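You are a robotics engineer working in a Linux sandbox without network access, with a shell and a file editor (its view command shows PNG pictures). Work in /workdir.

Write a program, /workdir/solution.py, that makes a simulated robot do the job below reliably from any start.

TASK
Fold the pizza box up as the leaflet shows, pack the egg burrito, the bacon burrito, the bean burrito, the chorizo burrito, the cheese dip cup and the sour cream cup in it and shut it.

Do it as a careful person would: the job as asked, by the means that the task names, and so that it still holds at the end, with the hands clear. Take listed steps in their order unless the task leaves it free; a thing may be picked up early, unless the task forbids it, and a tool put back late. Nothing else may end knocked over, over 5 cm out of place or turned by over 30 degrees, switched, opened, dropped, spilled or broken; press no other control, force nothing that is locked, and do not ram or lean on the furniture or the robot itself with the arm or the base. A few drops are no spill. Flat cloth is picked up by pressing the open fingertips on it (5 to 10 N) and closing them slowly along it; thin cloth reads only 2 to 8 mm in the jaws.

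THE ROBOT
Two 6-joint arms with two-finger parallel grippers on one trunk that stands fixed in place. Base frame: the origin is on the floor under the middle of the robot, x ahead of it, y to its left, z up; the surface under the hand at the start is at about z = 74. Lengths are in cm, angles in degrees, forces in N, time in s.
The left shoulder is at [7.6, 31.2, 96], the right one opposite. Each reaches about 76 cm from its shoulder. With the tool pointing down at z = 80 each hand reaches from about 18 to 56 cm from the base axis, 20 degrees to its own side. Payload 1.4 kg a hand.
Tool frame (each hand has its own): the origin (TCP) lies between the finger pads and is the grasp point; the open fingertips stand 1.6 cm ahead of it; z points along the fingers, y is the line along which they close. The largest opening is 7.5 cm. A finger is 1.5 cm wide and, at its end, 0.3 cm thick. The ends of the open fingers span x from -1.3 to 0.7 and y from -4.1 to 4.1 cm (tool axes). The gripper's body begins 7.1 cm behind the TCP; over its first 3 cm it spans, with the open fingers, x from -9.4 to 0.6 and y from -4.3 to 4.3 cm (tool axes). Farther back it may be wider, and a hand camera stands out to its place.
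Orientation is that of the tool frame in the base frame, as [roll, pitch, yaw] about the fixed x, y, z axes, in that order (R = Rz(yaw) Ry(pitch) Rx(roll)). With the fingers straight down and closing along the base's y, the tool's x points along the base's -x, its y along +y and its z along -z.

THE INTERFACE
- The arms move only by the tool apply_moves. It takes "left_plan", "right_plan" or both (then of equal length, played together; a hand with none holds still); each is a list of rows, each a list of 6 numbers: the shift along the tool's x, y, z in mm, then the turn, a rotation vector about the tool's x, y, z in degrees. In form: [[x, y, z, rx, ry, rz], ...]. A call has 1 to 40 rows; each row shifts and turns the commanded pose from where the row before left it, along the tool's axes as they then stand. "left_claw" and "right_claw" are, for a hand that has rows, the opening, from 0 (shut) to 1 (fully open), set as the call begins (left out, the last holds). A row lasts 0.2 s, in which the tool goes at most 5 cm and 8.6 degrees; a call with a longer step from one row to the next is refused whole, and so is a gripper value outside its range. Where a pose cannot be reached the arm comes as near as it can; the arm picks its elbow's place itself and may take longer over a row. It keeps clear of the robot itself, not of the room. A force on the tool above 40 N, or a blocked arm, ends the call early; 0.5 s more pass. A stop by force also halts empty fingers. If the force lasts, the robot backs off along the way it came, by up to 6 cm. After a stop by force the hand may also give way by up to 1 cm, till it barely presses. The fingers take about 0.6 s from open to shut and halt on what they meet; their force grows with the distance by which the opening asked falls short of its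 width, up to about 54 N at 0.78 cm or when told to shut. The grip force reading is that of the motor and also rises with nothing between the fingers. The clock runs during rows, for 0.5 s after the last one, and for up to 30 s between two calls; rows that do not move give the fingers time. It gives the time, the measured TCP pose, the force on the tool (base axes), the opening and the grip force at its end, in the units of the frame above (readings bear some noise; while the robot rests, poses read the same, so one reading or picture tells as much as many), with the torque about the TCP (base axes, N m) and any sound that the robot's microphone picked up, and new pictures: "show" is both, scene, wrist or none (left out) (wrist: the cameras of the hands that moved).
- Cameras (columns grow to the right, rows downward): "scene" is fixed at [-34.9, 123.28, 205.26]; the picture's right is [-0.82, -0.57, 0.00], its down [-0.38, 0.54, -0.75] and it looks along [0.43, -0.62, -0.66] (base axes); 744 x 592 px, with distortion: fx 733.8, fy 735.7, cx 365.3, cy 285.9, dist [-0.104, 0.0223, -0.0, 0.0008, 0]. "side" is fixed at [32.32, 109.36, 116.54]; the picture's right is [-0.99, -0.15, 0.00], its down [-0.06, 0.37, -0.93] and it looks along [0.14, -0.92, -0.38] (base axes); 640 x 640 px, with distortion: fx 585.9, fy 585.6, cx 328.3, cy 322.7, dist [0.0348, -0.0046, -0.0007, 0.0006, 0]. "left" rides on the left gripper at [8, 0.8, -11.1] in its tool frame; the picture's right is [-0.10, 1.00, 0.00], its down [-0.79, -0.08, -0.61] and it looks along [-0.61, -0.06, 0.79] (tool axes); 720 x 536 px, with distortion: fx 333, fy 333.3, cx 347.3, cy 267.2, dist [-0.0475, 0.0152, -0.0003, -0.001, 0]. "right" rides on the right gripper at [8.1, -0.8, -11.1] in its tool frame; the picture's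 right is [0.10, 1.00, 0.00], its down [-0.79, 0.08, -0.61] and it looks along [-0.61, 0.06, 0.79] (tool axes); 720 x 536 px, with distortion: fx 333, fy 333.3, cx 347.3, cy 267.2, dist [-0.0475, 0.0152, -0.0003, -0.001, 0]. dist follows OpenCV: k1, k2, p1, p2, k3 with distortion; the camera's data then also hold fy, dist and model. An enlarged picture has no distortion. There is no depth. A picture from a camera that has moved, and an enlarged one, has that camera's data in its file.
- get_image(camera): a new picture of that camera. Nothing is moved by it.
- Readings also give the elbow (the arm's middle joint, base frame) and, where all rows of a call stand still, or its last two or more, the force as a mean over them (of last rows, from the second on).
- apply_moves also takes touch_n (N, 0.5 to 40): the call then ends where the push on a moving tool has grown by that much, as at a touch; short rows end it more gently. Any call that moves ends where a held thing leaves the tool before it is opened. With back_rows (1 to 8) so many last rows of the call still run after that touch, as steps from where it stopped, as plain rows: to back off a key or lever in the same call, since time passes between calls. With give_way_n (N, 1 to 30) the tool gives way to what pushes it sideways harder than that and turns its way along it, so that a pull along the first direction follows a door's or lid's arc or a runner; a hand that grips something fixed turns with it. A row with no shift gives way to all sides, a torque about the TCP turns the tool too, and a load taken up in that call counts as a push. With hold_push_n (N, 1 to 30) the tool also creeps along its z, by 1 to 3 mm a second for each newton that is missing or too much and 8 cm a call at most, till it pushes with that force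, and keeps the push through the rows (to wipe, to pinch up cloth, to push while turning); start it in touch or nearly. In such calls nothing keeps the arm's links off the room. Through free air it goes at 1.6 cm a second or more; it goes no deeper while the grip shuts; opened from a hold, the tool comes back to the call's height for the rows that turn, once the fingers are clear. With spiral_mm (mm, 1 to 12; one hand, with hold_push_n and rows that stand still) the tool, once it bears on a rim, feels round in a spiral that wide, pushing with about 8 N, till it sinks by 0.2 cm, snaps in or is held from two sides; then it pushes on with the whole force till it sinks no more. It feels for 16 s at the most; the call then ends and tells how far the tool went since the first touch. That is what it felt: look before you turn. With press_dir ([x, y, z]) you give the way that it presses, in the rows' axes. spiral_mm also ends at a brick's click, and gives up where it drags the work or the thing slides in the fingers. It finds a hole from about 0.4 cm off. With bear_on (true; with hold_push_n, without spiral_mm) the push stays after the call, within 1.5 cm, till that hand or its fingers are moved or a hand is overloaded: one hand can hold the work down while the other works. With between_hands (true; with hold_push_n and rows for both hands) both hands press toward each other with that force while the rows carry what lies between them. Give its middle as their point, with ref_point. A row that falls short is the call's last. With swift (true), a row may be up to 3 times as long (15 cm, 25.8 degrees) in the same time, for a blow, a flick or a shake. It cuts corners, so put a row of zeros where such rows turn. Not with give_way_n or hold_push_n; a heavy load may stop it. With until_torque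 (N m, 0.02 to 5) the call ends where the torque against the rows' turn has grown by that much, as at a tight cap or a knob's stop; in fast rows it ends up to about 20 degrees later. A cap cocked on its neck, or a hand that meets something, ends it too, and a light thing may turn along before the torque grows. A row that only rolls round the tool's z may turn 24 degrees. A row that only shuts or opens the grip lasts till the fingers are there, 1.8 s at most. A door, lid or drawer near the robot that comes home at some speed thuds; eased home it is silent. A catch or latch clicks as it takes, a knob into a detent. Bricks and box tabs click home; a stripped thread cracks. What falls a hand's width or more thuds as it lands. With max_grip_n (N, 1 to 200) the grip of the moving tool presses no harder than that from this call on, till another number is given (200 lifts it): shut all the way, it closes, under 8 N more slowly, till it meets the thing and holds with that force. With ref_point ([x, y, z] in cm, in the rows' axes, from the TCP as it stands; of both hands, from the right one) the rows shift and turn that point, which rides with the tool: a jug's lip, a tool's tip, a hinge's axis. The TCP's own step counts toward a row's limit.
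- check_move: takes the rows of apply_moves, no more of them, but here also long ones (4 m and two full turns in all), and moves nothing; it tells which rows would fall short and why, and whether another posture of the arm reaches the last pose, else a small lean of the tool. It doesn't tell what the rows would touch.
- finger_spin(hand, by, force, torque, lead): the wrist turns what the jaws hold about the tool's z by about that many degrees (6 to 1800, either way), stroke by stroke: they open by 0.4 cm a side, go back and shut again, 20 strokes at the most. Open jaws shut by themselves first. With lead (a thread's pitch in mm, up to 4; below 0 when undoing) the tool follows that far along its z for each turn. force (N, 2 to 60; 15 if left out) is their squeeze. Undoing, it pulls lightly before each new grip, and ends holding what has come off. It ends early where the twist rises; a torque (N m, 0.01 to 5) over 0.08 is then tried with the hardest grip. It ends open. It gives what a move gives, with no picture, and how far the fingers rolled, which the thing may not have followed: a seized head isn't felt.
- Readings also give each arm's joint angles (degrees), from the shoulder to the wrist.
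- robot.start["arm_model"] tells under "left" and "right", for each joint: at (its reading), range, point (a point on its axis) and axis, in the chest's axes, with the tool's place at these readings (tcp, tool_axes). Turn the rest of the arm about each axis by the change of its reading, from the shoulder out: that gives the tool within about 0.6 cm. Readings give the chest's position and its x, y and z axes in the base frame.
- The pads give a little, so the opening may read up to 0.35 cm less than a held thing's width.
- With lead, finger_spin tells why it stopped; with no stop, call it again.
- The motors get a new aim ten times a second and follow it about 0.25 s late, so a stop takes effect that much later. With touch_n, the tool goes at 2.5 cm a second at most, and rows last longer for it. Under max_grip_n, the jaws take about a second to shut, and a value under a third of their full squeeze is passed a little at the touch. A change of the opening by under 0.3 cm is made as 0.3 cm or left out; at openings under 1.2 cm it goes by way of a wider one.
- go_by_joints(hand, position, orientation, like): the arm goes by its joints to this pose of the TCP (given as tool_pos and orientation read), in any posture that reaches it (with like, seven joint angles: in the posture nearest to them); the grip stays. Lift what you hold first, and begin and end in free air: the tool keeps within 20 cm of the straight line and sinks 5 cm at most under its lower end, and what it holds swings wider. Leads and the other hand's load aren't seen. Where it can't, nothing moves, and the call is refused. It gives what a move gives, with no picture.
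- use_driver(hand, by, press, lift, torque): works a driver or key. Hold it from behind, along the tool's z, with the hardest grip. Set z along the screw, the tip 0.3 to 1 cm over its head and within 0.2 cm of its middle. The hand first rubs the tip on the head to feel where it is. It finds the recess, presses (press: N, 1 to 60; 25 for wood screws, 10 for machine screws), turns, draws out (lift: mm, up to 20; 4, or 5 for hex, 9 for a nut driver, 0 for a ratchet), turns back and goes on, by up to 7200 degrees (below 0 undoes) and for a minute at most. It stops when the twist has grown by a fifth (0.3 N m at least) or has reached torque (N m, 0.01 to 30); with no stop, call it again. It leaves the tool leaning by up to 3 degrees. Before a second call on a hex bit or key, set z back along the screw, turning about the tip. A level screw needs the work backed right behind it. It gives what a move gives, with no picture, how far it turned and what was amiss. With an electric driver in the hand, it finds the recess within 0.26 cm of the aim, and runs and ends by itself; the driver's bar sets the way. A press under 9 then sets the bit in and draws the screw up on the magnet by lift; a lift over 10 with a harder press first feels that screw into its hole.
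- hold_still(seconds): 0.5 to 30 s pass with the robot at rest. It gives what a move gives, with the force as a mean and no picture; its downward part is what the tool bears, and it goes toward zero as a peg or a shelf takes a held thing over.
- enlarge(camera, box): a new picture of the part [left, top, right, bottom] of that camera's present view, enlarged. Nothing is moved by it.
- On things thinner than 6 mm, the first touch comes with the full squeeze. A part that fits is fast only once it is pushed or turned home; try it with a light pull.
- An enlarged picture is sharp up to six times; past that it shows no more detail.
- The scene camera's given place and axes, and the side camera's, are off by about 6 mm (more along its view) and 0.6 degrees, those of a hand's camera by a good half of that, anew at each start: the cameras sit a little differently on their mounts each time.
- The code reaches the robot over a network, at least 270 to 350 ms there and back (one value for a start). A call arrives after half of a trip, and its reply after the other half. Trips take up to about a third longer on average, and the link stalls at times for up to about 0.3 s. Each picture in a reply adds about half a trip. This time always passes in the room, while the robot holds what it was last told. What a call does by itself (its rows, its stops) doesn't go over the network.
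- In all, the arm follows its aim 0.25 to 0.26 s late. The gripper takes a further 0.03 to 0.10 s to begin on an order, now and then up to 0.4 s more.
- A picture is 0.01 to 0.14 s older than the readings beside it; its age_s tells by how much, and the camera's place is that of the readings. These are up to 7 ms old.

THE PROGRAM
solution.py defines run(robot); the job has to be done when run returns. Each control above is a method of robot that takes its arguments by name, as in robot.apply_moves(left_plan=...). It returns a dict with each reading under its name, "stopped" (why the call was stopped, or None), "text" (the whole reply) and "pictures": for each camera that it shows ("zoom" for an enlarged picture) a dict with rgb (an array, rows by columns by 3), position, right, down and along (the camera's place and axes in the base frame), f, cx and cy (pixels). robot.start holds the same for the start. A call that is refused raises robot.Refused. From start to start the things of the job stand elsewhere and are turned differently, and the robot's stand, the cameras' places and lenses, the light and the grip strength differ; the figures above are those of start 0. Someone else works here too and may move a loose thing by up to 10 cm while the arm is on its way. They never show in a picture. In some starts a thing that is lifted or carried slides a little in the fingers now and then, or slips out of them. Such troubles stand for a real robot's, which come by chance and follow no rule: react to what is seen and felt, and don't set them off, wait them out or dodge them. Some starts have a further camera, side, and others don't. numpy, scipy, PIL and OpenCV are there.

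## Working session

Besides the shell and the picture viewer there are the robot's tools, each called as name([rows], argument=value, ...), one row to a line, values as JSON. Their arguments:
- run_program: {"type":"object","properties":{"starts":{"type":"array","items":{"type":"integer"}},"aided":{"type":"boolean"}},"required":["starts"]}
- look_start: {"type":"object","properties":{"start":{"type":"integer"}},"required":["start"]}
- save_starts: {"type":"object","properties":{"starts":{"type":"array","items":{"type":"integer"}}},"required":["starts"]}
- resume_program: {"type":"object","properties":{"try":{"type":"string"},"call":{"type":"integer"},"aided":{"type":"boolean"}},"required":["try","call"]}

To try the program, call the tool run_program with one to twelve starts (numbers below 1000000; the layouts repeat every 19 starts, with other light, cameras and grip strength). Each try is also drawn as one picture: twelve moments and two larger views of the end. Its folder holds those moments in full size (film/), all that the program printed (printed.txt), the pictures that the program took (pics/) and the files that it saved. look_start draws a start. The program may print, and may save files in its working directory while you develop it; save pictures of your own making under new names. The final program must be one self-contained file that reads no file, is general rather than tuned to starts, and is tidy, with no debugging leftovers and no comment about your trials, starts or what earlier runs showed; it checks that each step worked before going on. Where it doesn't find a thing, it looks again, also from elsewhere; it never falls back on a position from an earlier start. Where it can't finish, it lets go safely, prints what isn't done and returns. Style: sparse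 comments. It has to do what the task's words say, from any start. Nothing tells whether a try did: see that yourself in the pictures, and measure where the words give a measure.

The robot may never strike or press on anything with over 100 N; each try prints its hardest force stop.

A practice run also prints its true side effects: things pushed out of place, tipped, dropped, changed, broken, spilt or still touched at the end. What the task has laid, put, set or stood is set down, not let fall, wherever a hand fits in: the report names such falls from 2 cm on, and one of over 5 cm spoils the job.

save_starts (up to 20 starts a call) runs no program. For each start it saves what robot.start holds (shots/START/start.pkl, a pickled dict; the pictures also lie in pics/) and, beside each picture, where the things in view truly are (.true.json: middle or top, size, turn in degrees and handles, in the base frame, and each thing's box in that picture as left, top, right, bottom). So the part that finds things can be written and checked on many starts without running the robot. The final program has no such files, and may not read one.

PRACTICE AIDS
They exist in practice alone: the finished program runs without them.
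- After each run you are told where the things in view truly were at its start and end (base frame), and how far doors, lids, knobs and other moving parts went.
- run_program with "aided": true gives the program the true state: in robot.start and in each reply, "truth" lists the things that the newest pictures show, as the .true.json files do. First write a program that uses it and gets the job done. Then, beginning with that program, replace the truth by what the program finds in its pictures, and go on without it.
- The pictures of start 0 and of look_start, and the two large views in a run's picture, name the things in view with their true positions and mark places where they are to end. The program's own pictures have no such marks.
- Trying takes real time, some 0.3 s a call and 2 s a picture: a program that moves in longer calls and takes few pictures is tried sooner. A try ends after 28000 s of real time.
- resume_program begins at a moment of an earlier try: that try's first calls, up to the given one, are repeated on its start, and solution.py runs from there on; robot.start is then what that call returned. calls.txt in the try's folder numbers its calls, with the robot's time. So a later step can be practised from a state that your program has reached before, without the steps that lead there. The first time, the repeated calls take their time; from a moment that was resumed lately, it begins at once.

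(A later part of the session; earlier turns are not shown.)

```bash
cd /workdir; cat dev/src/4_cell.py dev/src/6_hands.py
```

```text
# ---------------------------------------------------------------- moving about

class Cell:
    """The robot, what is known of the things before it, and safe moves among them."""

    def __init__(self, robot):
        self.robot = robot
        self.left, self.right = self.arms = Arm('left'), Arm('right')
        self.place, self.angles = None, np.zeros(len(NAMES))
        self.items, self.leaflet, self.bare, self.firm, self.packed = {}, None, None, (), []
        self.edge, self.clicks, self.misses = (0., 0.), 0, 0
        self.random = np.random.default_rng(0)
        self.note(robot.start)
        for arm in self.arms:
            self.take_over(arm)

    @property
    def box(self):
        return box_pose(self.place)

    @property
    def spot(self):
        return self.place[[0, 1, 5]]

    def other(self, arm):
        return self.right if arm is self.left else self.left

    def angle(self, panel):
        return self.angles[NAMES.index(panel)]

    def expect(self, panel, angle):
        self.angles[NAMES.index(panel)] = angle

    def frame(self, panel):
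        return self.box @ panel_frames(self.angles)[NAMES.index(panel)]

    def inland(self, points):
        """How far points lie beyond the table's near edge."""
        return points[..., 0] - np.polyval(self.edge, points[..., 1])

    def note(self, reply):
        self.clicks += reply['text'].count('click')
        for arm in self.arms:
            turned = Rotation.from_euler('xyz', reply[arm.name + '_orientation'], degrees=True)
            arm.reading = pose(reply[arm.name + '_tool_pos'], turned.as_matrix())
            arm.opening, arm.grip = reply[arm.name + '_gripper_width'], reply[arm.name + '_gripper_force']
            arm.twist = rot(arm.reading).T @ reply[arm.name + '_wrist_torque']

    def take_over(self, arm):
        """Make the commanded pose a known one."""
        arm.aim = arm.sent = arm.reading
        arm.trail, arm.astray = np.zeros(6), False
        orientation = Rotation.from_matrix(rot(arm.aim)).as_euler('xyz', degrees=True)
        try:
            self.note(self.robot.go_by_joints(hand=arm.name, position=pos(arm.aim).tolist(), orientation=orientation.tolist(),
                                              like=np.insert(arm.joints(arm.aim)[0], 2, 0).tolist()))
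        except self.robot.Refused:
            pass

    def move(self, arm, way, rows=None, opening=None, squeeze=None, speed=3., swing=6.5):
        """Lead the tool through the poses. Tells whether it came through without a stop."""
        way = arm.as_read(np.reshape(way, (-1, 4, 4)))
        aims, last = [], arm.aim
        for goal, least in zip(way, np.broadcast_to(rows or 1, len(way))):
            count = max(least, math.ceil(norm(pos(goal) - pos(last)) / speed),
                        math.ceil(norm(rotvec(rot(last).T @ rot(goal))) / swing))
            aims += list(blend(last, goal, np.arange(1, count + 1) / count))
            last = goal
        options = {} if squeeze is None else {'max_grip_n': squeeze}
        if opening is not None:
            options[arm.name + '_claw'] = float(np.clip(opening / 7.5, 0, 1))
        while aims:
            reply = self.play(arm, aims[:40], options)
            if not reply['stopped']:
                aims = aims[40:]
            elif 'held thing left' in reply['stopped'] and arm.load is None:
                aims = aims[int(re.search(r'row (\d+)', reply['stopped']).group(1)):] or aims[-1:]
            else:
                return False
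        return True

    def play(self, arm, aims, options):
        plan, passed = [], []
        for aim in aims:
            passed.append((arm.aim, arm.sent))
            before, q = arm.joints(np.array([arm.aim, aim]))[0]
            arm.trail = np.clip(arm.trail + np.clip((q - before) / .3, -1, 1), -1, 1)
            goal = arm.links(np.clip(q + arm.trail * FRICTION, LOWEST + .5, HIGHEST - .5))[-1]
            step = inverse(arm.sent) @ goal
            shift, swing = pos(step), rotvec(rot(step))
            share = min(1, 4.9 / max(norm(shift), 1e-6), 8.5 / max(norm(swing), 1e-6))
            plan.append([round(float(x), 4) for x in (*(shift * share * 10), *(swing * share))])
            arm.aim, arm.sent = aim, arm.sent @ pose(shift * share, turn(swing * share, 1.))
        holding = norm(pos(self.other(arm).aim) - pos(self.other(arm).reading)) > 2
        reply = self.robot.apply_moves(**{arm.name + '_plan': plan}, **options)
        self.note(reply)
        if 'now the measured one' in reply['text']:
            for each in self.arms:
                each.aim = each.sent = each.reading
                each.trail, each.astray = np.zeros(6), True
            if holding:
                raise Failed('a stop made both hands give way')
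        elif short := re.search(r'out of reach.*?row (\d+)', reply['text']):
            (arm.aim, arm.sent), arm.astray = passed[int(short.group(1)) - 1], True
            raise Failed(f'the {arm.name} hand could not reach its aim')
        return reply

    def set_grip(self, arm, opening, squeeze=200, rows=4):
        return self.move(arm, arm.goal, rows, opening, squeeze)

    def settle(self, arm, goal, within=.2):
        """Bring the free tool onto the pose."""
        self.move(arm, goal)
        for _ in range(3):
            miss = pos(goal) - pos(arm.pose)
            if norm(miss) < within or norm(pos(arm.goal) - pos(goal)) > 1:
                break
            self.move(arm, pose(miss * .6) @ arm.goal, 2)

    # ---- clearance

    def panel_blocks(self, skip=(), angles=None):
        if self.place is None:
            return []
        frames = self.box @ panel_frames(self.angles if angles is None else angles)
        return [(frame @ pose((*(outline.max(0) + outline.min(0)) / 2, 0)), np.array([*np.ptp(outline, axis=0) / 2, CARD]))
                for name, frame, outline in zip(NAMES, frames, OUTLINES) if name not in skip]

    def item_blocks(self, skip=()):
        return [(flat(*spot, TABLE + SIZES[name][2] / 2), SIZES[name] / 2)
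                for name, spot in self.items.items() if name not in skip]

    def own_room(self, arm, way, opening, others):
        """The room left to the joints' limits, the crossbar and the other arm."""
        q, slack = arm.joints(way)
        middles, radii = arm.balls(q, opening)
        room = np.minimum((slack - 2) / 3, block_gap(middles, radii, CROSSBAR))
        for block in (CROSSBAR, MAST):
            room = np.minimum(room, block_gap(*arm.balls(q - arm.offsets, opening), block) - .8)
        room = np.minimum(room, (norm((middles - arm.base)[..., :HAND_BALLS, :2]) - radii[:HAND_BALLS]).min(-1) - 11)
        room = np.minimum(room, room * 4)
        if others is None:
            others = [self.other(arm).pose, self.other(arm).goal]
        for T in others:
            other = self.other(arm)
            room = np.minimum(room, ball_gap(middles, radii, *other.balls(other.joints(T)[0], 5.)) - 2.2)
        return room, middles, radii

    def room(self, arm, way, opening=0., skip=(), free=FINGER_BALLS, others=None, blocks=()):
        """The least clearance at each pose, in cm. The first so many balls of the fingers may touch card."""
        room, middles, radii = self.own_room(arm, way, opening, others)
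        room = np.minimum(room, (middles[..., TIP_BALLS:, 2] - radii[TIP_BALLS:]).min(-1) - TABLE + 1)
        for block in [*self.item_blocks(skip), *blocks]:
            room = np.minimum(room, block_gap(middles, radii, block) - .4)
        if self.leaflet is not None:
            room = np.minimum(room, block_gap(middles, radii * 1.3, self.leaflet) - .4)
        for block in self.panel_blocks(skip):
            room = np.minimum(room, block_gap(middles[..., free:, :], radii[free:], block) + .3 * (free > 0))
        return room

    def choose(self, arm, ways, cost, force=None, spot=TIP, others=None, **options):
        """The best of the ways (by stance, then by step) and its score, which is below -20 if it is barred."""
        room = self.room(arm, ways, others=others, **options).min(1)
        if force is not None:
            loaded = self.own_room(arm, arm.pushing(ways, force, spot), options.get('opening', 0.), others)[0]
            room = np.minimum(room, loaded.min(1) + .5)
            cost = cost + 15 * (1 - borne(arm.give(ways, force, spot)[1]).min(1))
        score = np.minimum(room, 2.5) - cost + np.where(room < 0, room * 10 - 30, 0)
        # A step that has failed is tried in a somewhat different stance.
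        best = (score + np.random.default_rng(self.misses).random(len(score)) * min(self.misses, 3) * .3).argmax()
        return int(best), score[best]

    def pick_way(self, arm, ways, cost, force=None, **options):
        best, score = self.choose(arm, ways, cost, force, **options)
        return self.viable(arm, (score, best))

    @staticmethod
    def viable(arm, plan):
        score, way = plan
        if score < -42:
            raise Failed(f'the {arm.name} hand has no room')
        return way

    def travel(self, arm, goal, opening=None):
        """Go through free air to the pose, round whatever is in the way."""
        if norm(pos(arm.aim) - pos(arm.reading)) > 2.5:
            self.move(arm, arm.pose, 4)
        if arm.astray:
            self.take_over(arm)
        if opening is not None and opening < arm.opening - 1 and self.room(arm, goal, arm.opening, free=0) < 1:
            self.set_grip(arm, opening)
        start, end = arm.joints(np.array([arm.goal, goal]))[0]
        wide = max(arm.opening, opening or 0)
        shares = np.linspace(0, 1, 9)[:, None]
        for scatter in (0, 8, 16, 28, 40):
            count = 120 if scatter else 1
            noise = self.random.normal(size=(count, 2, 6)) * [1, .7, .7, 1, .8, .8] * scatter
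            noise += self.random.normal(size=(count, 1, 6)) * scatter * .7 + np.array([0, -.5, -.3, 0, 0, 0]) * scatter
            vias = start + (end - start) * np.array([[.25], [.75]]) + noise
            knots = np.concatenate([np.tile(start, (count, 1, 1)), vias, np.tile(end, (count, 1, 1))], 1)
            q = (knots[:, :-1, None] + (knots[:, 1:] - knots[:, :-1])[:, :, None] * shares).reshape(count, -1, 6)
            way = arm.links(np.clip(q, LOWEST + arm.offsets, HIGHEST + arm.offsets))[-1]
            room = np.minimum(self.room(arm, way, wide, free=0), pos(way)[..., 2] - TABLE - 2)
            # Close to either end, the way need not be roomier than that end is.
            need = np.minimum(room[:, :1] - .3 + .35 * norm(pos(way) - pos(way[:, :1])),
                              room[:, -1:] - .3 + .35 * norm(pos(way) - pos(way[:, -1:])))
            short = np.maximum(np.minimum(need, 1.8) - room, 0).max(1)
            best = (short * 100 + norm(np.diff(pos(way), axis=1)).sum(1) + .1 * norm(np.diff(q, axis=1)).sum(1)).argmin()
            if short[best] < .02 * scatter + .01:
                break
        else:
            raise Failed(f'no free way for the {arm.name} hand')
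        knots, way = np.clip(knots[best], LOWEST + arm.offsets + 1, HIGHEST + arm.offsets - 1), []
        for a, b in zip(knots, knots[1:]):
            ends = arm.links(np.array([a, b]))[-1]
            count = math.ceil(max(abs(b - a).max() / 5, norm(pos(ends[1]) - pos(ends[0])) / 2.6, .1))
            way += list(arm.links(a + (b - a) * np.arange(1, count + 1)[:, None] / count)[-1])
        if not self.move(arm, way, opening=opening,
                         squeeze=None if opening is None else 200, speed=4., swing=7.5):
            raise Failed(f'the {arm.name} hand was stopped on its way')

    def park(self, arm):
        """Out to the arm's own side, clear of the work."""
        if pos(arm.pose)[1] * arm.side > 38 and pos(arm.pose)[2] > 94:
            return
        x, y, z = grid((26, 30), (40, 46, 52), (96, 102))
        spots = np.column_stack([x, y * arm.side, z])
        ways = pose(spots, upright(arm.bearing(spots) + 180))[:, None]
        self.travel(arm, ways[self.choose(arm, ways, abs(y - 46) * .02, opening=7.5, free=0)[0], 0])
# ---------------------------------------------------------------- handling card

# Points along the edges of the two shut fingers.
SHUT_FINGERS = np.array([(x, side * (.3 + .3 * back), 1.6 - back) for back in np.arange(0, 6, .5)
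                         for x in (.55, -1. - .25 * back - .07 * back ** 2) for side in (-1, 1)])
# Where the fingers push on a panel, how far they overfold it, and with how many newtons at most.
SWEEPS = {'near side': ((-3, 4.3), 158, 13), 'far side': ((3, 4.3), 158, 13),
          'near wing': ((13.5, 3.1), 165, 16), 'far wing': ((-13.5, 3.1), 165, 16)}
# Where a panel may be pinched, from which slants and cants, and the angles between which it is turned.
PINCHES = {'near wing': ([(17.2, 2.7)], (-90, -75, -60, -45, -30), (0, -12, 12), 45, 105),
           'far wing': ([(-17.2, 2.7)], (90, 75, 60, 45, 30), (0, -12, 12), 45, 105),
           'flap': ([(0, 2.5), (-4, 2.5), (4, 2.5)], (0, -20, 20, -40, 40), (0, -12, 12), 0, 105),
           **{ear: ([(3.4 * side, 3.9)], np.array([-90, -82, -98, -74, -106]) * side, (0,), -45, 148)
              for ear, side in zip(EARS, (1, -1, -1, 1))}}


def at_rest(angle):
    """Where a crease springs back to from this angle."""
    return .62 * angle - 10


class Hands(Eyes):
    """Ways of holding, shifting and creasing the card."""

    def frames_of(self, panel, angles):
        states = np.tile(self.angles, (len(angles), 1))
        states[:, NAMES.index(panel)] = angles
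        return self.box @ panel_frames(states)[:, NAMES.index(panel)]

    def press_way(self, arm, alongs, newtons, avoid=(), blocks=()):
        """The way of a shut hand that holds the card down, clear of the other hand's poses; earlier places are preferred."""
        R, lean = stances()
        v, u = grid(alongs, (0, -4, 4))
        spots = at(self.box, np.column_stack([u, v, u * 0 + .3]))
        ways = touch(spots[:, None, None] + np.outer([7, 0], UP), R[:, None]).reshape(-1, 2, 4, 4)
        cost = lean * .02 + abs(v - alongs[0])[:, None] * .25
        best, score = self.choose(arm, ways, cost.ravel(), np.outer([0, -newtons], UP), others=avoid, free=2, blocks=blocks)
        return score, ways[best]

    def press(self, arm, plan, newtons):
        way = self.viable(arm, plan)
        self.travel(arm, way[0], 0)
        self.move(arm, [pose(UP * 1.2) @ way[1], pose(UP * -.5) @ way[1], arm.pushing(way[1], -UP * newtons)], (1, 4, 7))
        return way[1]

    def lift_off(self, arm, opening=None, height=6.):
        """Stop pushing, let go and back away upward."""
        here = arm.pose
        self.move(arm, here, 3)
        if opening is not None:
            self.set_grip(arm, opening)
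        outward = turn(UP, arm.bearing(pos(here))) @ V
        lean = np.arange(0, 31, 5.)
        ways = pose(pos(here) + UP * height * np.array([[.5], [1]]), turn(-outward, np.outer(lean, [.5, 1])) @ rot(here))
        room = self.own_room(arm, ways, arm.opening, None)[0].min(1)
        self.move(arm, ways[(np.minimum(room, .5) - lean * .01).argmax()])

    def wall_way(self, arm, walls, alongs, moves=(), others=None):
        """The way of a hand that pinches one of the standing walls from above and can follow the moves."""
        spots = [(self.frames_of(wall, [self.angle(wall)])[0], along * (1 if wall == 'near side' else -1))
                 for wall in walls for along in alongs]
        which, sign, lean = grid(range(len(spots)), (90, -90), range(-42, 43, 7))
        point = np.array([at(frame, np.array([along, 3.5, 0])) for frame, along in spots])[which.astype(int)]
        heading = np.array([yaw_of(frame) for frame, _ in spots])[which.astype(int)]
        grips = pose(point, upright(heading + 90 + sign) @ turn(V, lean))
        ways = np.array([pose(UP * 6), np.eye(4), *moves]) @ grips[:, None]
        best, score = self.choose(arm, ways, abs(lean) * .02 + which % len(alongs) * .1, -UP * 8,
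                                  others=others, opening=4., skip=[*walls, *FRONT[1:]])
        return score, ways[best]

    def grip_wall(self, arm, plan):
        way = self.viable(arm, plan)
        self.travel(arm, way[0], 4.)
        grip = self.aim(arm, way)[1]
        self.move(arm, grip, 4)
        self.move(arm, grip, 6, 0, 25)
        if arm.opening < .08:
            raise Failed('the fingers missed the wall')
        return grip

    def box_room(self, spots):
        """How far the card keeps from the leaflet and the loose things at these spots."""
        points = at(flat(*np.transpose(spots))[:, None], at(panel_frames(self.angles)[EDGE_PANEL], EDGE_POINT)[::3])
        return min(block_gap(points, 0, block).min() for block in [self.leaflet, *self.item_blocks()])

    def best_spot(self, spots, merit):
        """The spot for the box where merit() is highest; earlier spots are preferred."""
        place, here, scores = self.place, self.spot, []
        least = min(.5, self.box_room([here]) - .3)
        for i, spot in enumerate(spots):
            self.place = place_of(spot)
            room = self.box_room([spot])
            clear = room > least and self.box_room(np.linspace(here, spot, 5)) > least
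            scores.append(merit() + min(room, 3) * .5 - i * .02 if clear else room - 999)
        self.place = place
        return spots[int(np.argmax(scores))]

    def carry(self, arm, spot, newtons=0):
        """Move the box, held by a wall, to the spot and bear down on it."""
        grips = flat(*np.linspace(self.spot, spot, 4).T) @ inverse(self.box) @ arm.pose
        self.move(arm, [*(pose(UP * .3) @ grips), arm.pushing(grips[-1], -UP * newtons)], speed=1.5, swing=2.)
        self.place = place_of(spot)

    def drag(self, shift):
        """Slide the card over the table under the fingertips."""
        plans = {arm: self.press_way(arm, (4, 0, 9, 20), 10) for arm in self.arms}
        arm = max(self.arms, key=lambda a: min(plans[a][0], self.own_room(a, pose(shift) @ plans[a][1][1], 0, [])[0]))
        self.park(self.other(arm))
        start = self.press(arm, plans[arm], 10)
        self.move(arm, arm.pushing(pose(shift) @ start, unit(shift) * 4.3 - UP * 10), speed=.8)
        self.place[:2] += pos(arm.pose)[:2] - pos(start)[:2]
        self.lift_off(arm)
        self.inspect(arm)

    def shift_box(self, spot):
        """Take the box by a standing wall and move it to the spot; with no wall to take, drag it."""
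        if norm((spot - self.spot) / [1, 1, 2]) < 1.2:
            return
        walls = [wall for wall in ('front', *SIDES) if self.angle(wall) > (80 if wall == 'front' else 55)]
        moves = flat(*np.linspace(self.spot, spot, 3)[1:].T) @ inverse(self.box)
        plans = {arm: self.wall_way(arm, walls, (0, 5, -5), moves, []) if walls else (-99, None) for arm in self.arms}
        arm = max(self.arms, key=lambda a: plans[a][0])
        if plans[arm][0] < -20:
            return self.drag((spot - self.spot) * [1, 1, 0])
        self.park(self.other(arm))
        self.grip_wall(arm, plans[arm])
        self.carry(arm, spot)
        self.lift_off(arm, 4.)
        self.inspect(arm)

    def arrange(self, merit, spots):
        """Shift the box to one of the spots if the next step has too little room where it is."""
        if merit() < -2 or self.misses % 3 == 2:
            self.shift_box(self.best_spot(spots, merit))

    def against(self, panel, angles, spot, R):
        """Poses (by stance, then by angle) in which the shut fingers lie against the panel's outer face."""
        frames = self.frames_of(panel, angles)
        local = np.swapaxes(rot(frames), -1, -2) @ R[:, None]
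        points = (SHUT_FINGERS - TIP) @ np.swapaxes(local, -1, -2) + [*spot, 0]
        outline = OUTLINES[NAMES.index(panel)]
        side, offset = np.roll(outline, -1, 0) - outline, points[..., None, :2] - outline
        over = (side[:, 0] * offset[..., 1] - side[:, 1] * offset[..., 0] > 0).all(-1)
        depth = np.where(over, points[..., 2], 0).max(-1) + CARD
        return frames @ touch(np.array([*spot, 0]) - UP * depth[..., None], local), frames[:, :3, 2]

    def sweep_way(self, arm, panel, others=None):
        """The way of a shut hand that comes down behind the panel and overfolds it, and the panel's normals."""
        spot, last, most = SWEEPS[panel]
        R, lean = stances((0, 10, 20, 30, 40), 15)
        facing = R[:, :, 0] @ self.frames_of(panel, [90])[0, :3, 2]
        cost = lean * .02 - facing + 3 * abs(R[:, :, 2] @ self.box[:3, 1] + .4 * arm.side)
        ways, normals = self.against(panel, np.linspace(max(self.angle(panel), 55), last, 10), spot, R)
        ways[:, :2, 2, 3] += np.maximum(TABLE + 1.5 - at(ways[:, :2], TIP)[..., 2], 0)
        entry = pose(unit(normals[0] * [1, 1, 0]) * -1.6 + np.outer([4.5, 0], UP))
        ways = np.concatenate([entry @ ways[:, :1], ways], 1)
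        forces = np.vstack([np.zeros((2, 3)), normals * np.array([1, 1.5, 2, 2.5, 3, 3.5, 4.5, 6, 9, 13])[:, None]])
        best, score = self.choose(arm, ways, cost, forces, others=others, skip=[panel])
        return score, ways[best], normals

    def overfold(self, arm, panel):
        """Push the panel far past upright, harder wherever the hand lags, so that it springs back to upright."""
        *plan, normals = self.sweep_way(arm, panel)
        way = self.viable(arm, plan)
        self.travel(arm, way[0], 0)
        way = self.aim(arm, way, PANELS[panel][0])
        self.settle(arm, way[1])
        step, astray, newtons, most = 0, np.zeros(3), 1., SWEEPS[panel][2]
        for _ in range(24):
            self.move(arm, arm.within(arm.pushing(pose(astray) @ way[step + 2], normals[step] * newtons)), 2)
            miss = at(way[step + 2], TIP) - at(arm.pose, TIP)
            lag = miss @ normals[step]
            astray = np.clip(astray + .5 * (miss - lag * normals[step]), -1.5, 1.5)
            if lag < (.2 if step == 9 else .8) or newtons >= most:
                if step == 9:
                    break
                step += 1
            newtons = np.clip(newtons + min(lag * 1.5, 2), 0, most)
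        self.move(arm, way[[-4, -6, -8]], 2)
        self.lift_off(arm, height=7.)
        self.expect(panel, 87)

    def pinch_way(self, arm, panel, others=None):
        """The way of a hand that takes the panel by its faces and turns it: in, round, back and out."""
        spots, slants, cants, first, top = PINCHES[panel]
        first = max(first, self.angle(panel))
        which, slant, sign, cant = grid(range(len(spots)), slants, (90, -90), cants)
        R = turn(UP, slant) @ turn(U, 90 + cant) @ turn(UP, sign + 90)
        grips = touch(np.array([(*spot, 0) for spot in spots])[which.astype(int)], R, TIP * .6)
        angles = np.linspace(first, top, 7)
        ways = self.frames_of(panel, [first, first, *angles[1:], at_rest(top), at_rest(top)]) @ grips[:, None]
        lying = self.frames_of(panel, [self.angle(panel)] * 2) @ grips[:, None]
        ways[:, :2] = touch(at(lying, TIP * .6), rot(ways[:, :2]), TIP * .6)
        ways[:, [0, -1]] = ways[:, [0, -1]] @ pose(UP * -5)
        best, score = self.choose(arm, ways, abs(slant - slants[0]) * .02 + abs(cant) * .05 + which * .1,
                                  others=others, opening=1., skip=[panel], free=6)
        return score, ways[best]

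    def pinch_fold(self, arm, panel):
        way = self.viable(arm, self.pinch_way(arm, panel))
        self.travel(arm, way[0], 6.3 if panel in WINGS else 4.5)
        way = self.aim(arm, way, PANELS[panel][0])
        self.move(arm, way[1], 4)
        self.move(arm, way[1], 6, 0, 20 if panel in EARS else 40)
        if arm.opening < .08:
            self.set_grip(arm, 4.)
            self.move(arm, way[0], 3)
            raise Failed(f'the fingers missed the {panel}')
        self.move(arm, way[2:-2], 2)
        self.move(arm, [*way[-4:-6:-1], way[-2]])
        self.set_grip(arm, 2.5)
        self.move(arm, way[-1], 3)
        self.expect(panel, at_rest(PINCHES[panel][-1]))


class Astride:
    """An open hand set across a crease. Points are in the crease's frame (along, outward, up) and place one fingertip."""

    def __init__(self, arm, crease, sign, lean, outer=False):
        self.arm, self.crease, self.sign, self.lean = arm, crease, sign, lean
        self.R = turn(UP, 90 - 90 * sign) @ DOWN @ turn(V, lean)
        self.corner, self.side = -.3 - .7 * np.sign(lean), sign if outer else -sign

    def finger(self, width, share=1.):
        return np.stack(np.broadcast_arrays(self.corner, self.side * width / 2 * share, 1.6), -1)

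    def pose(self, point, width, roll):
        return self.crease @ touch(point, turn(U, roll) @ self.R, self.finger(width))

    def loaded(self, point, width, roll, down, inward=0., share=1.):
        force = rot(self.crease) @ (0, -inward, -down)
        return self.arm.pushing(self.pose(point, width, roll), force, self.finger(width, share))

    def point(self, like=None):
        """Where the fingertip is, at the height of an earlier point if one is given."""
        point = at(inverse(self.crease) @ self.arm.pose, self.finger(self.arm.opening))
        return point if like is None else np.array([*point[:2], like[2]])
```

```bash
cd /workdir; cat dev/src/1_geom.py dev/src/3_arm.py
```

```text
"""Fold the pizza box as the leaflet shows, pack four burritos and two cups, and shut it."""
import math
import re
from collections import namedtuple
from contextlib import suppress

import cv2
import numpy as np
from scipy.optimize import least_squares
from scipy.spatial.transform import Rotation

TABLE = 74.0
U, V, UP = np.eye(3)
DOWN = np.diag([-1., 1., -1.])
TIP = np.array([-.3, 0., 1.6])
BURRITOS = ('egg burrito', 'bacon burrito', 'bean burrito', 'chorizo burrito')
CUPS = ('cheese dip cup', 'sour cream cup')
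SIZES = {**{name: np.array([11.2, 4.2, 3.6]) for name in BURRITOS}, **{name: np.array([4.4, 4.4, 3.5]) for name in CUPS}}


class Failed(Exception):
    """A step did not work."""


# ---------------------------------------------------------------- geometry

def turn(axis, degrees):
    v = np.asarray(axis, float) * np.radians(degrees)[..., None]
    return Rotation.from_rotvec(v.reshape(-1, 3)).as_matrix().reshape(*v.shape[:-1], 3, 3)


def rotvec(R):
    return np.degrees(Rotation.from_matrix(R.reshape(-1, 3, 3)).as_rotvec()).reshape(*R.shape[:-2], 3)


def pose(p=(0, 0, 0), R=np.eye(3)):
    p = np.asarray(p, float)
    T = np.zeros((*np.broadcast_shapes(p.shape[:-1], R.shape[:-2]), 4, 4))
    T[..., :3, :3], T[..., :3, 3], T[..., 3, 3] = R, p, 1
    return T


def pos(T):
    return T[..., :3, 3]


def rot(T):
    return T[..., :3, :3]


def spin(R, v):
    return (R @ np.asarray(v, float)[..., None])[..., 0]


def at(T, p):
    return (p @ rot(T).T if T.ndim == 2 else spin(rot(T), p)) + pos(T)


def inverse(T):
    R = np.swapaxes(rot(T), -1, -2)
    return pose(-spin(R, pos(T)), R)


def norm(v):
    return np.linalg.norm(v, axis=-1)


def unit(v):
    return v / np.maximum(norm(v), 1e-9)[..., None]


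def touch(point, R, spot=TIP):
    """The tool pose that puts a spot of the tool on the point."""
    return pose(np.asarray(point, float) - spin(R, spot), R)


def blend(A, B, share):
    share = np.asarray(share, float)[..., None]
    change = rotvec(np.swapaxes(rot(A), -1, -2) @ rot(B))
    return pose(pos(A) + (pos(B) - pos(A)) * share, rot(A) @ turn(change * share, 1.))


def flat(x, y, yaw, z=TABLE):
    return pose(np.stack(np.broadcast_arrays(x, y, z), -1), turn(UP, yaw))


def yaw_of(T):
    return math.degrees(math.atan2(T[1, 0], T[0, 0]))


def sin(degrees):
    return np.sin(np.radians(degrees))


def cos(degrees):
    return np.cos(np.radians(degrees))


def grid(*values):
    return [g.ravel().astype(float) for g in np.meshgrid(*values, indexing='ij')]


# ---------------------------------------------------------------- the blank

def mirrored(half):
    return half + [(-x, y) for x, y in half[::-1]]


def flipped(outline):
    return [(-x, y) for x, y in outline[::-1]]


EAR = [(.35, 0), (5.45, 0), (5.45, 4.1), (4.4, 6.), (.35, 6.)]
WING = [(.45, 0), (19.8, 0), (18., 4.65), (5.8, 4.65), (4.1, 4), (2.55, 3), (1.4, 2), (.7, 1)]
# panel: parent, hinge point and heading on the parent, outline (along the hinge, outward)
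PANELS = {
    'base': (None, (0, 0), 0, mirrored([(10.15, -10.66), (10.15, 10.66)])),
    'far side': ('base', (10.15, 0), -90, mirrored([(10.3, 0), (10.3, 5.55)])),
    'near side': ('base', (-10.15, 0), 90, mirrored([(10.3, 0), (10.3, 5.55)])),
    'far front ear': ('far side', (10.3, 0), -90, flipped(EAR)),
    'far back ear': ('far side', (-10.3, 0), 90, EAR),
    'near front ear': ('near side', (-10.3, 0), 90, EAR),
    'near back ear': ('near side', (10.3, 0), -90, flipped(EAR)),
    'front': ('base', (0, -10.66), 180, mirrored([(10.25, 0), (10.25, 5.48)])),
    'top': ('front', (0, 5.48), 0, mirrored([(10., 0), (10., .7)])),
    'inner': ('top', (0, .7), 0, mirrored([(9.9, 0), (9.7, 5.3)])),
    'back': ('base', (0, 10.66), 0, mirrored([(10.25, 0), (10.25, 5.5)])),
    'lid': ('back', (0, 5.5), 0, mirrored([(9.7, 0), (9.7, 20.3)])),
    'far wing': ('lid', (9.7, 0), -90, flipped(WING)),
    'near wing': ('lid', (-9.7, 0), 90, WING),
    'flap': ('lid', (0, 20.3), 0, mirrored([(9.1, 0), (7.9, 4.75)])),
}
NAMES = list(PANELS)
SIDES, WINGS = ('near side', 'far side'), ('near wing', 'far wing')
FRONT_EARS, BACK_EARS = ('near front ear', 'far front ear'), ('near back ear', 'far back ear')
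EARS = FRONT_EARS + BACK_EARS
FRONT, LID = ('front', 'top', 'inner'), ('back', 'lid', 'flap', *WINGS)
CARD = .15
LEAST = np.where(np.isin(NAMES, EARS), -45, 0)
MOUNTS = np.array([flat(*hinge, heading, 0 if parent else CARD) for parent, hinge, heading, _ in PANELS.values()])
OUTLINES = [np.array(panel[3], float) for panel in PANELS.values()]


def panel_frames(angles):
    """The panels' frames in the box frame (u away from the robot, v toward the lid)."""
    frames = MOUNTS @ pose(R=turn(U, angles))
    for i, (parent, *_) in enumerate(PANELS.values()):
        if parent:
            frames[..., i, :, :] = frames[..., NAMES.index(parent), :, :] @ frames[..., i, :, :]
    return frames
# ---------------------------------------------------------------- the arms

LOWEST = np.array([-148, -88, 2, -88, 2, -118.])
HIGHEST = np.array([173, 118, 175, 88, 178, 118.])
STIFFNESS = np.array([80, 80, 80, 10, 10, 10.])  # N m per radian
FRICTION = np.array([.25, .8, .55, .55, .5, .4])  # degrees by which a moving joint trails
FLANGE = np.array([[0, 0, 1.], [0, 1, 0], [-1, 0, 0]])
# Balls (x, y, z, radius) that cover a finger, the rest of the hand, and the links behind it.
FINGER = np.array([(-.3, .2, 1., .6), (-.4, .5, -.8, .9), (-.8, 1., -3, 1.3), (-3, .6, -3.8, 1.1),
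                   (-1, 1.5, -6, 1.6), (-4.4, 1.5, -6.3, 1.6), (-7.8, 1.5, -6.8, 1.5)])
HAND = np.array([(x, y, -9, 2.) for x in (-7.8, -4.4, -1) for y in (-2.8, 2.8)]
                + [(-4.4, 0, -12, 3.8), (-4.4, 0, -16.6, 3.8), (4, 0, -11.5, 1.3), (9.2, .8, -12, 2.7)])
LINKS = {3: np.array([(0, 0, 0, 4.4), (7.2, 0, 4.8, 4.4)]),
         2: np.array([(0, 0, 0, 5.2), (3, 0, 6, 4.6)] + [(x, 0, 6, 4.8) for x in (8, 12, 16, 20)]),
         1: np.array([(0, 0, z, 5.) for z in (11, 16, 21)])}
TIP_BALLS, FINGER_BALLS, HAND_BALLS = 4, 2 * len(FINGER), 2 * len(FINGER) + len(HAND)


class Arm:
    """Kinematics and give of one arm, and what was last asked of it."""

    def __init__(self, name):
        self.name, self.side = name, 1 if name == 'left' else -1
        self.base = np.array([6., 30. * self.side, 96.])
        self.aim = self.sent = self.reading = None
        self.opening, self.grip, self.twist = 7.5, 0., np.zeros(3)
        self.trail = np.zeros(6)
        self.offsets = np.zeros(6)  # true joint angles less their readings
        self.bias = np.zeros(3)  # what the last picture showed of the error that is left
        self.shift = np.zeros(3)  # the camera's place less its given place
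        self.white = np.array([.1, 0, 0, 0])  # how the camera sees the table
        self.load, self.mount, self.astray = None, None, False

    @property
    def pose(self):
        return pose(self.bias) @ self.true(self.reading)

    @property
    def goal(self):
        return pose(self.bias) @ self.true(self.aim)

    def true(self, reading, offsets=None):
        return self.links(self.joints(reading)[0] + (self.offsets if offsets is None else offsets))[-1]

    def as_read(self, T):
        return self.links(self.joints(pose(-self.bias) @ T)[0] - self.offsets)[-1]

    def bearing(self, p):
        return np.degrees(np.arctan2(p[..., 1] - self.base[1], p[..., 0] - self.base[0]))

    def joints(self, T):
        """The joint angles for tool poses, and the degrees left to the nearest limit."""
        wrist = at(T, (-4.4, 0, -16.63))
        swing = self.bearing(wrist)
        R = turn(UP, -swing) @ rot(T)
        yaw = np.degrees(np.arcsin(np.clip(R[..., 1, 2], -1, 1)))
        pitch = np.degrees(np.arctan2(-R[..., 2, 2], R[..., 0, 2]))
        left = np.swapaxes(turn(V, pitch) @ turn(UP, yaw) @ FLANGE, -1, -2) @ R
        roll = np.degrees(np.arctan2(left[..., 1, 0], left[..., 0, 0]))
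        out = norm((wrist - self.base)[..., :2]) - 2 - 7.4 * cos(pitch)
        high = wrist[..., 2] - self.base[2] + 7.4 * sin(pitch)
        upper, fore, span = 26.4, math.hypot(24.5, 6), np.hypot(out, high)
        lift = np.degrees(np.arctan2(high, out)
                          + np.arccos(np.clip((upper ** 2 + span ** 2 - fore ** 2) / (2 * upper * span), -1, 1)))
        drop = np.degrees(np.arctan2(high - upper * sin(lift), out - upper * cos(lift)) - math.atan2(6, 24.5))
        q = np.stack([-self.side * swing, 90 - lift, lift - drop, pitch + drop,
                      90 + self.side * yaw, -self.side * roll], -1)
        read = q - self.offsets
        return q, np.minimum(4 * (upper + fore - span) - 4, np.minimum(read - LOWEST, HIGHEST - read).min(-1))

    def links(self, q):
        """The frames of the six joints and of the tool."""
        steps = [pose(self.base, turn(UP, -self.side * q[..., 0])), pose((2, 0, 0), turn(V, q[..., 1])),
                 pose((0, 0, 26.4), turn(V, q[..., 2] - 90)), pose((24.5, 0, 6), turn(V, q[..., 3])),
                 pose((7.4, 0, 0), turn(UP, self.side * (q[..., 4] - 90)) @ FLANGE),
                 pose(R=turn(UP, -self.side * q[..., 5])), pose((4.4, 0, 16.63))]
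        frames = steps[:1]
        for step in steps[1:]:
            frames.append(frames[-1] @ step)
        return frames

    def levers(self, q, point):
        """The joints' torques for each newton along x, y and z at the point."""
        axes = (-self.side * UP, V, V, V, -self.side * U, -self.side * UP)
        return np.stack([np.cross(spin(rot(frame), axis), (point - pos(frame)) / 100)
                         for frame, axis in zip(self.links(q), axes)], -2)

    def pushing(self, T, force, spot=TIP):
        """The pose to ask for, so that the soft arm stays at T while a spot of the tool pushes with the force."""
        q, give = self.give(T, force, spot)
        return self.links(q + give * borne(give)[..., None])[-1]

    def within(self, T):
        """The pose on the way to T that does not strain the wrist from where it is."""
        q, goal = self.joints(np.array([self.pose, T]))[0]
        return self.links(q + (goal - q) * borne((goal - q) * 1.1))[-1]

    def give(self, T, force, spot=TIP):
        q = self.joints(T)[0]
        return q, np.degrees(spin(self.levers(q, at(T, spot)), force) / STIFFNESS)

    def force(self):
        """The push at the fingertips, from how far the joints fall short."""
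        q, weight = self.joints(self.reading)[0], 1 / np.array([.4, .7, 1., .1, .1, .1])
        torque = np.radians(self.joints(self.aim)[0] - q) * STIFFNESS
        return np.linalg.lstsq(self.levers(q, at(self.reading, TIP)) * weight[:, None], torque * weight, rcond=None)[0]

    def balls(self, q, opening):
        frames = self.links(q)
        fingers = np.stack([(FINGER + [0, opening / 2, 0, 0]) * [1, side, 1, 1] for side in (-1, 1)], 1).reshape(-1, 4)
        parts = [(frames[-1], fingers), (frames[-1], HAND * [1, self.side, 1, 1])]
        parts += [(frames[i], balls) for i, balls in LINKS.items()]
        if self.load is not None:
            parts.append((frames[-1], self.load))
        middles = [balls[:, :3] @ np.swapaxes(rot(T), -1, -2) + pos(T)[..., None, :] for T, balls in parts]
        return np.concatenate(middles, -2), np.concatenate([balls[:, 3] for _, balls in parts])


def borne(give):
    """The share of a force that the wrist bears without stalling."""
    return 10 / np.maximum(abs(give[..., 3:]).max(-1), 10)


def block_gap(middles, radii, block):
    frame, half = block
    return (norm(np.maximum(abs((middles - pos(frame)) @ rot(frame)) - half, 0)) - radii).min(-1)


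def ball_gap(middles, radii, others, other_radii):
    squares = (middles ** 2).sum(-1)[..., None] + (others ** 2).sum(-1) - 2 * middles @ others.T
    return (np.sqrt(np.maximum(squares, 0)) - radii[:, None] - other_radii).min((-1, -2))


def upright(heading, lean=0., toward=0.):
    """The tool pointing down with its camera toward the heading, then leant to point toward another one."""
    return turn(spin(turn(UP, toward), -V), lean) @ turn(UP, np.asarray(heading, float) + 180) @ DOWN


def stances(leans=(0, 12, 24, 36), step=30):
    heading, lean, toward = grid(range(0, 360, step), leans, range(0, 360, 30))
    keep = (lean > 0) | (toward == 0)
    return upright(heading[keep], lean[keep], toward[keep]), lean[keep]


CROSSBAR = pose((4, 0, 83.75)), np.array([12.6, 45, 2.75])
MAST = pose((-4, 0, 120)), np.array([5.5, 5, 35])


def calibrate(arms, sightings, place):
    """Set the joints' offsets from views of the box and their fits. Gives the box's place."""
    slop = np.diag(np.square([.4, .4, .4, .2, .2, .2]))
    weights = [np.linalg.cholesky(np.linalg.inv(fit.doubt[ERROR, ERROR] + slop)).T for _, fit in sightings]

    def misses(x):
        parts = [x[:12] / np.tile([.6, 2.5, 2.5, 4, 3, 3], 2), (x[12:] - place[[0, 1, 5]]) / 4]
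        for (view, fit), weight in zip(sightings, weights):
            tool = view.arm.true(view.reading, x[:12].reshape(2, 6)[arms.index(view.arm)])
            error = inverse(view.tool) @ box_pose(fit.state[PLACE]) @ inverse(flat(*x[12:])) @ tool
            parts.append(weight @ (np.concatenate([rotvec(rot(error)), pos(error)]) - fit.state[ERROR]))
        return np.concatenate(parts)

    x = least_squares(misses, np.concatenate([np.zeros(12), place[[0, 1, 5]]]), loss='soft_l1', max_nfev=15).x
    for arm, offsets in zip(arms, x[:12].reshape(2, 6)):
        arm.offsets = offsets
    return place_of(x[12:])
```

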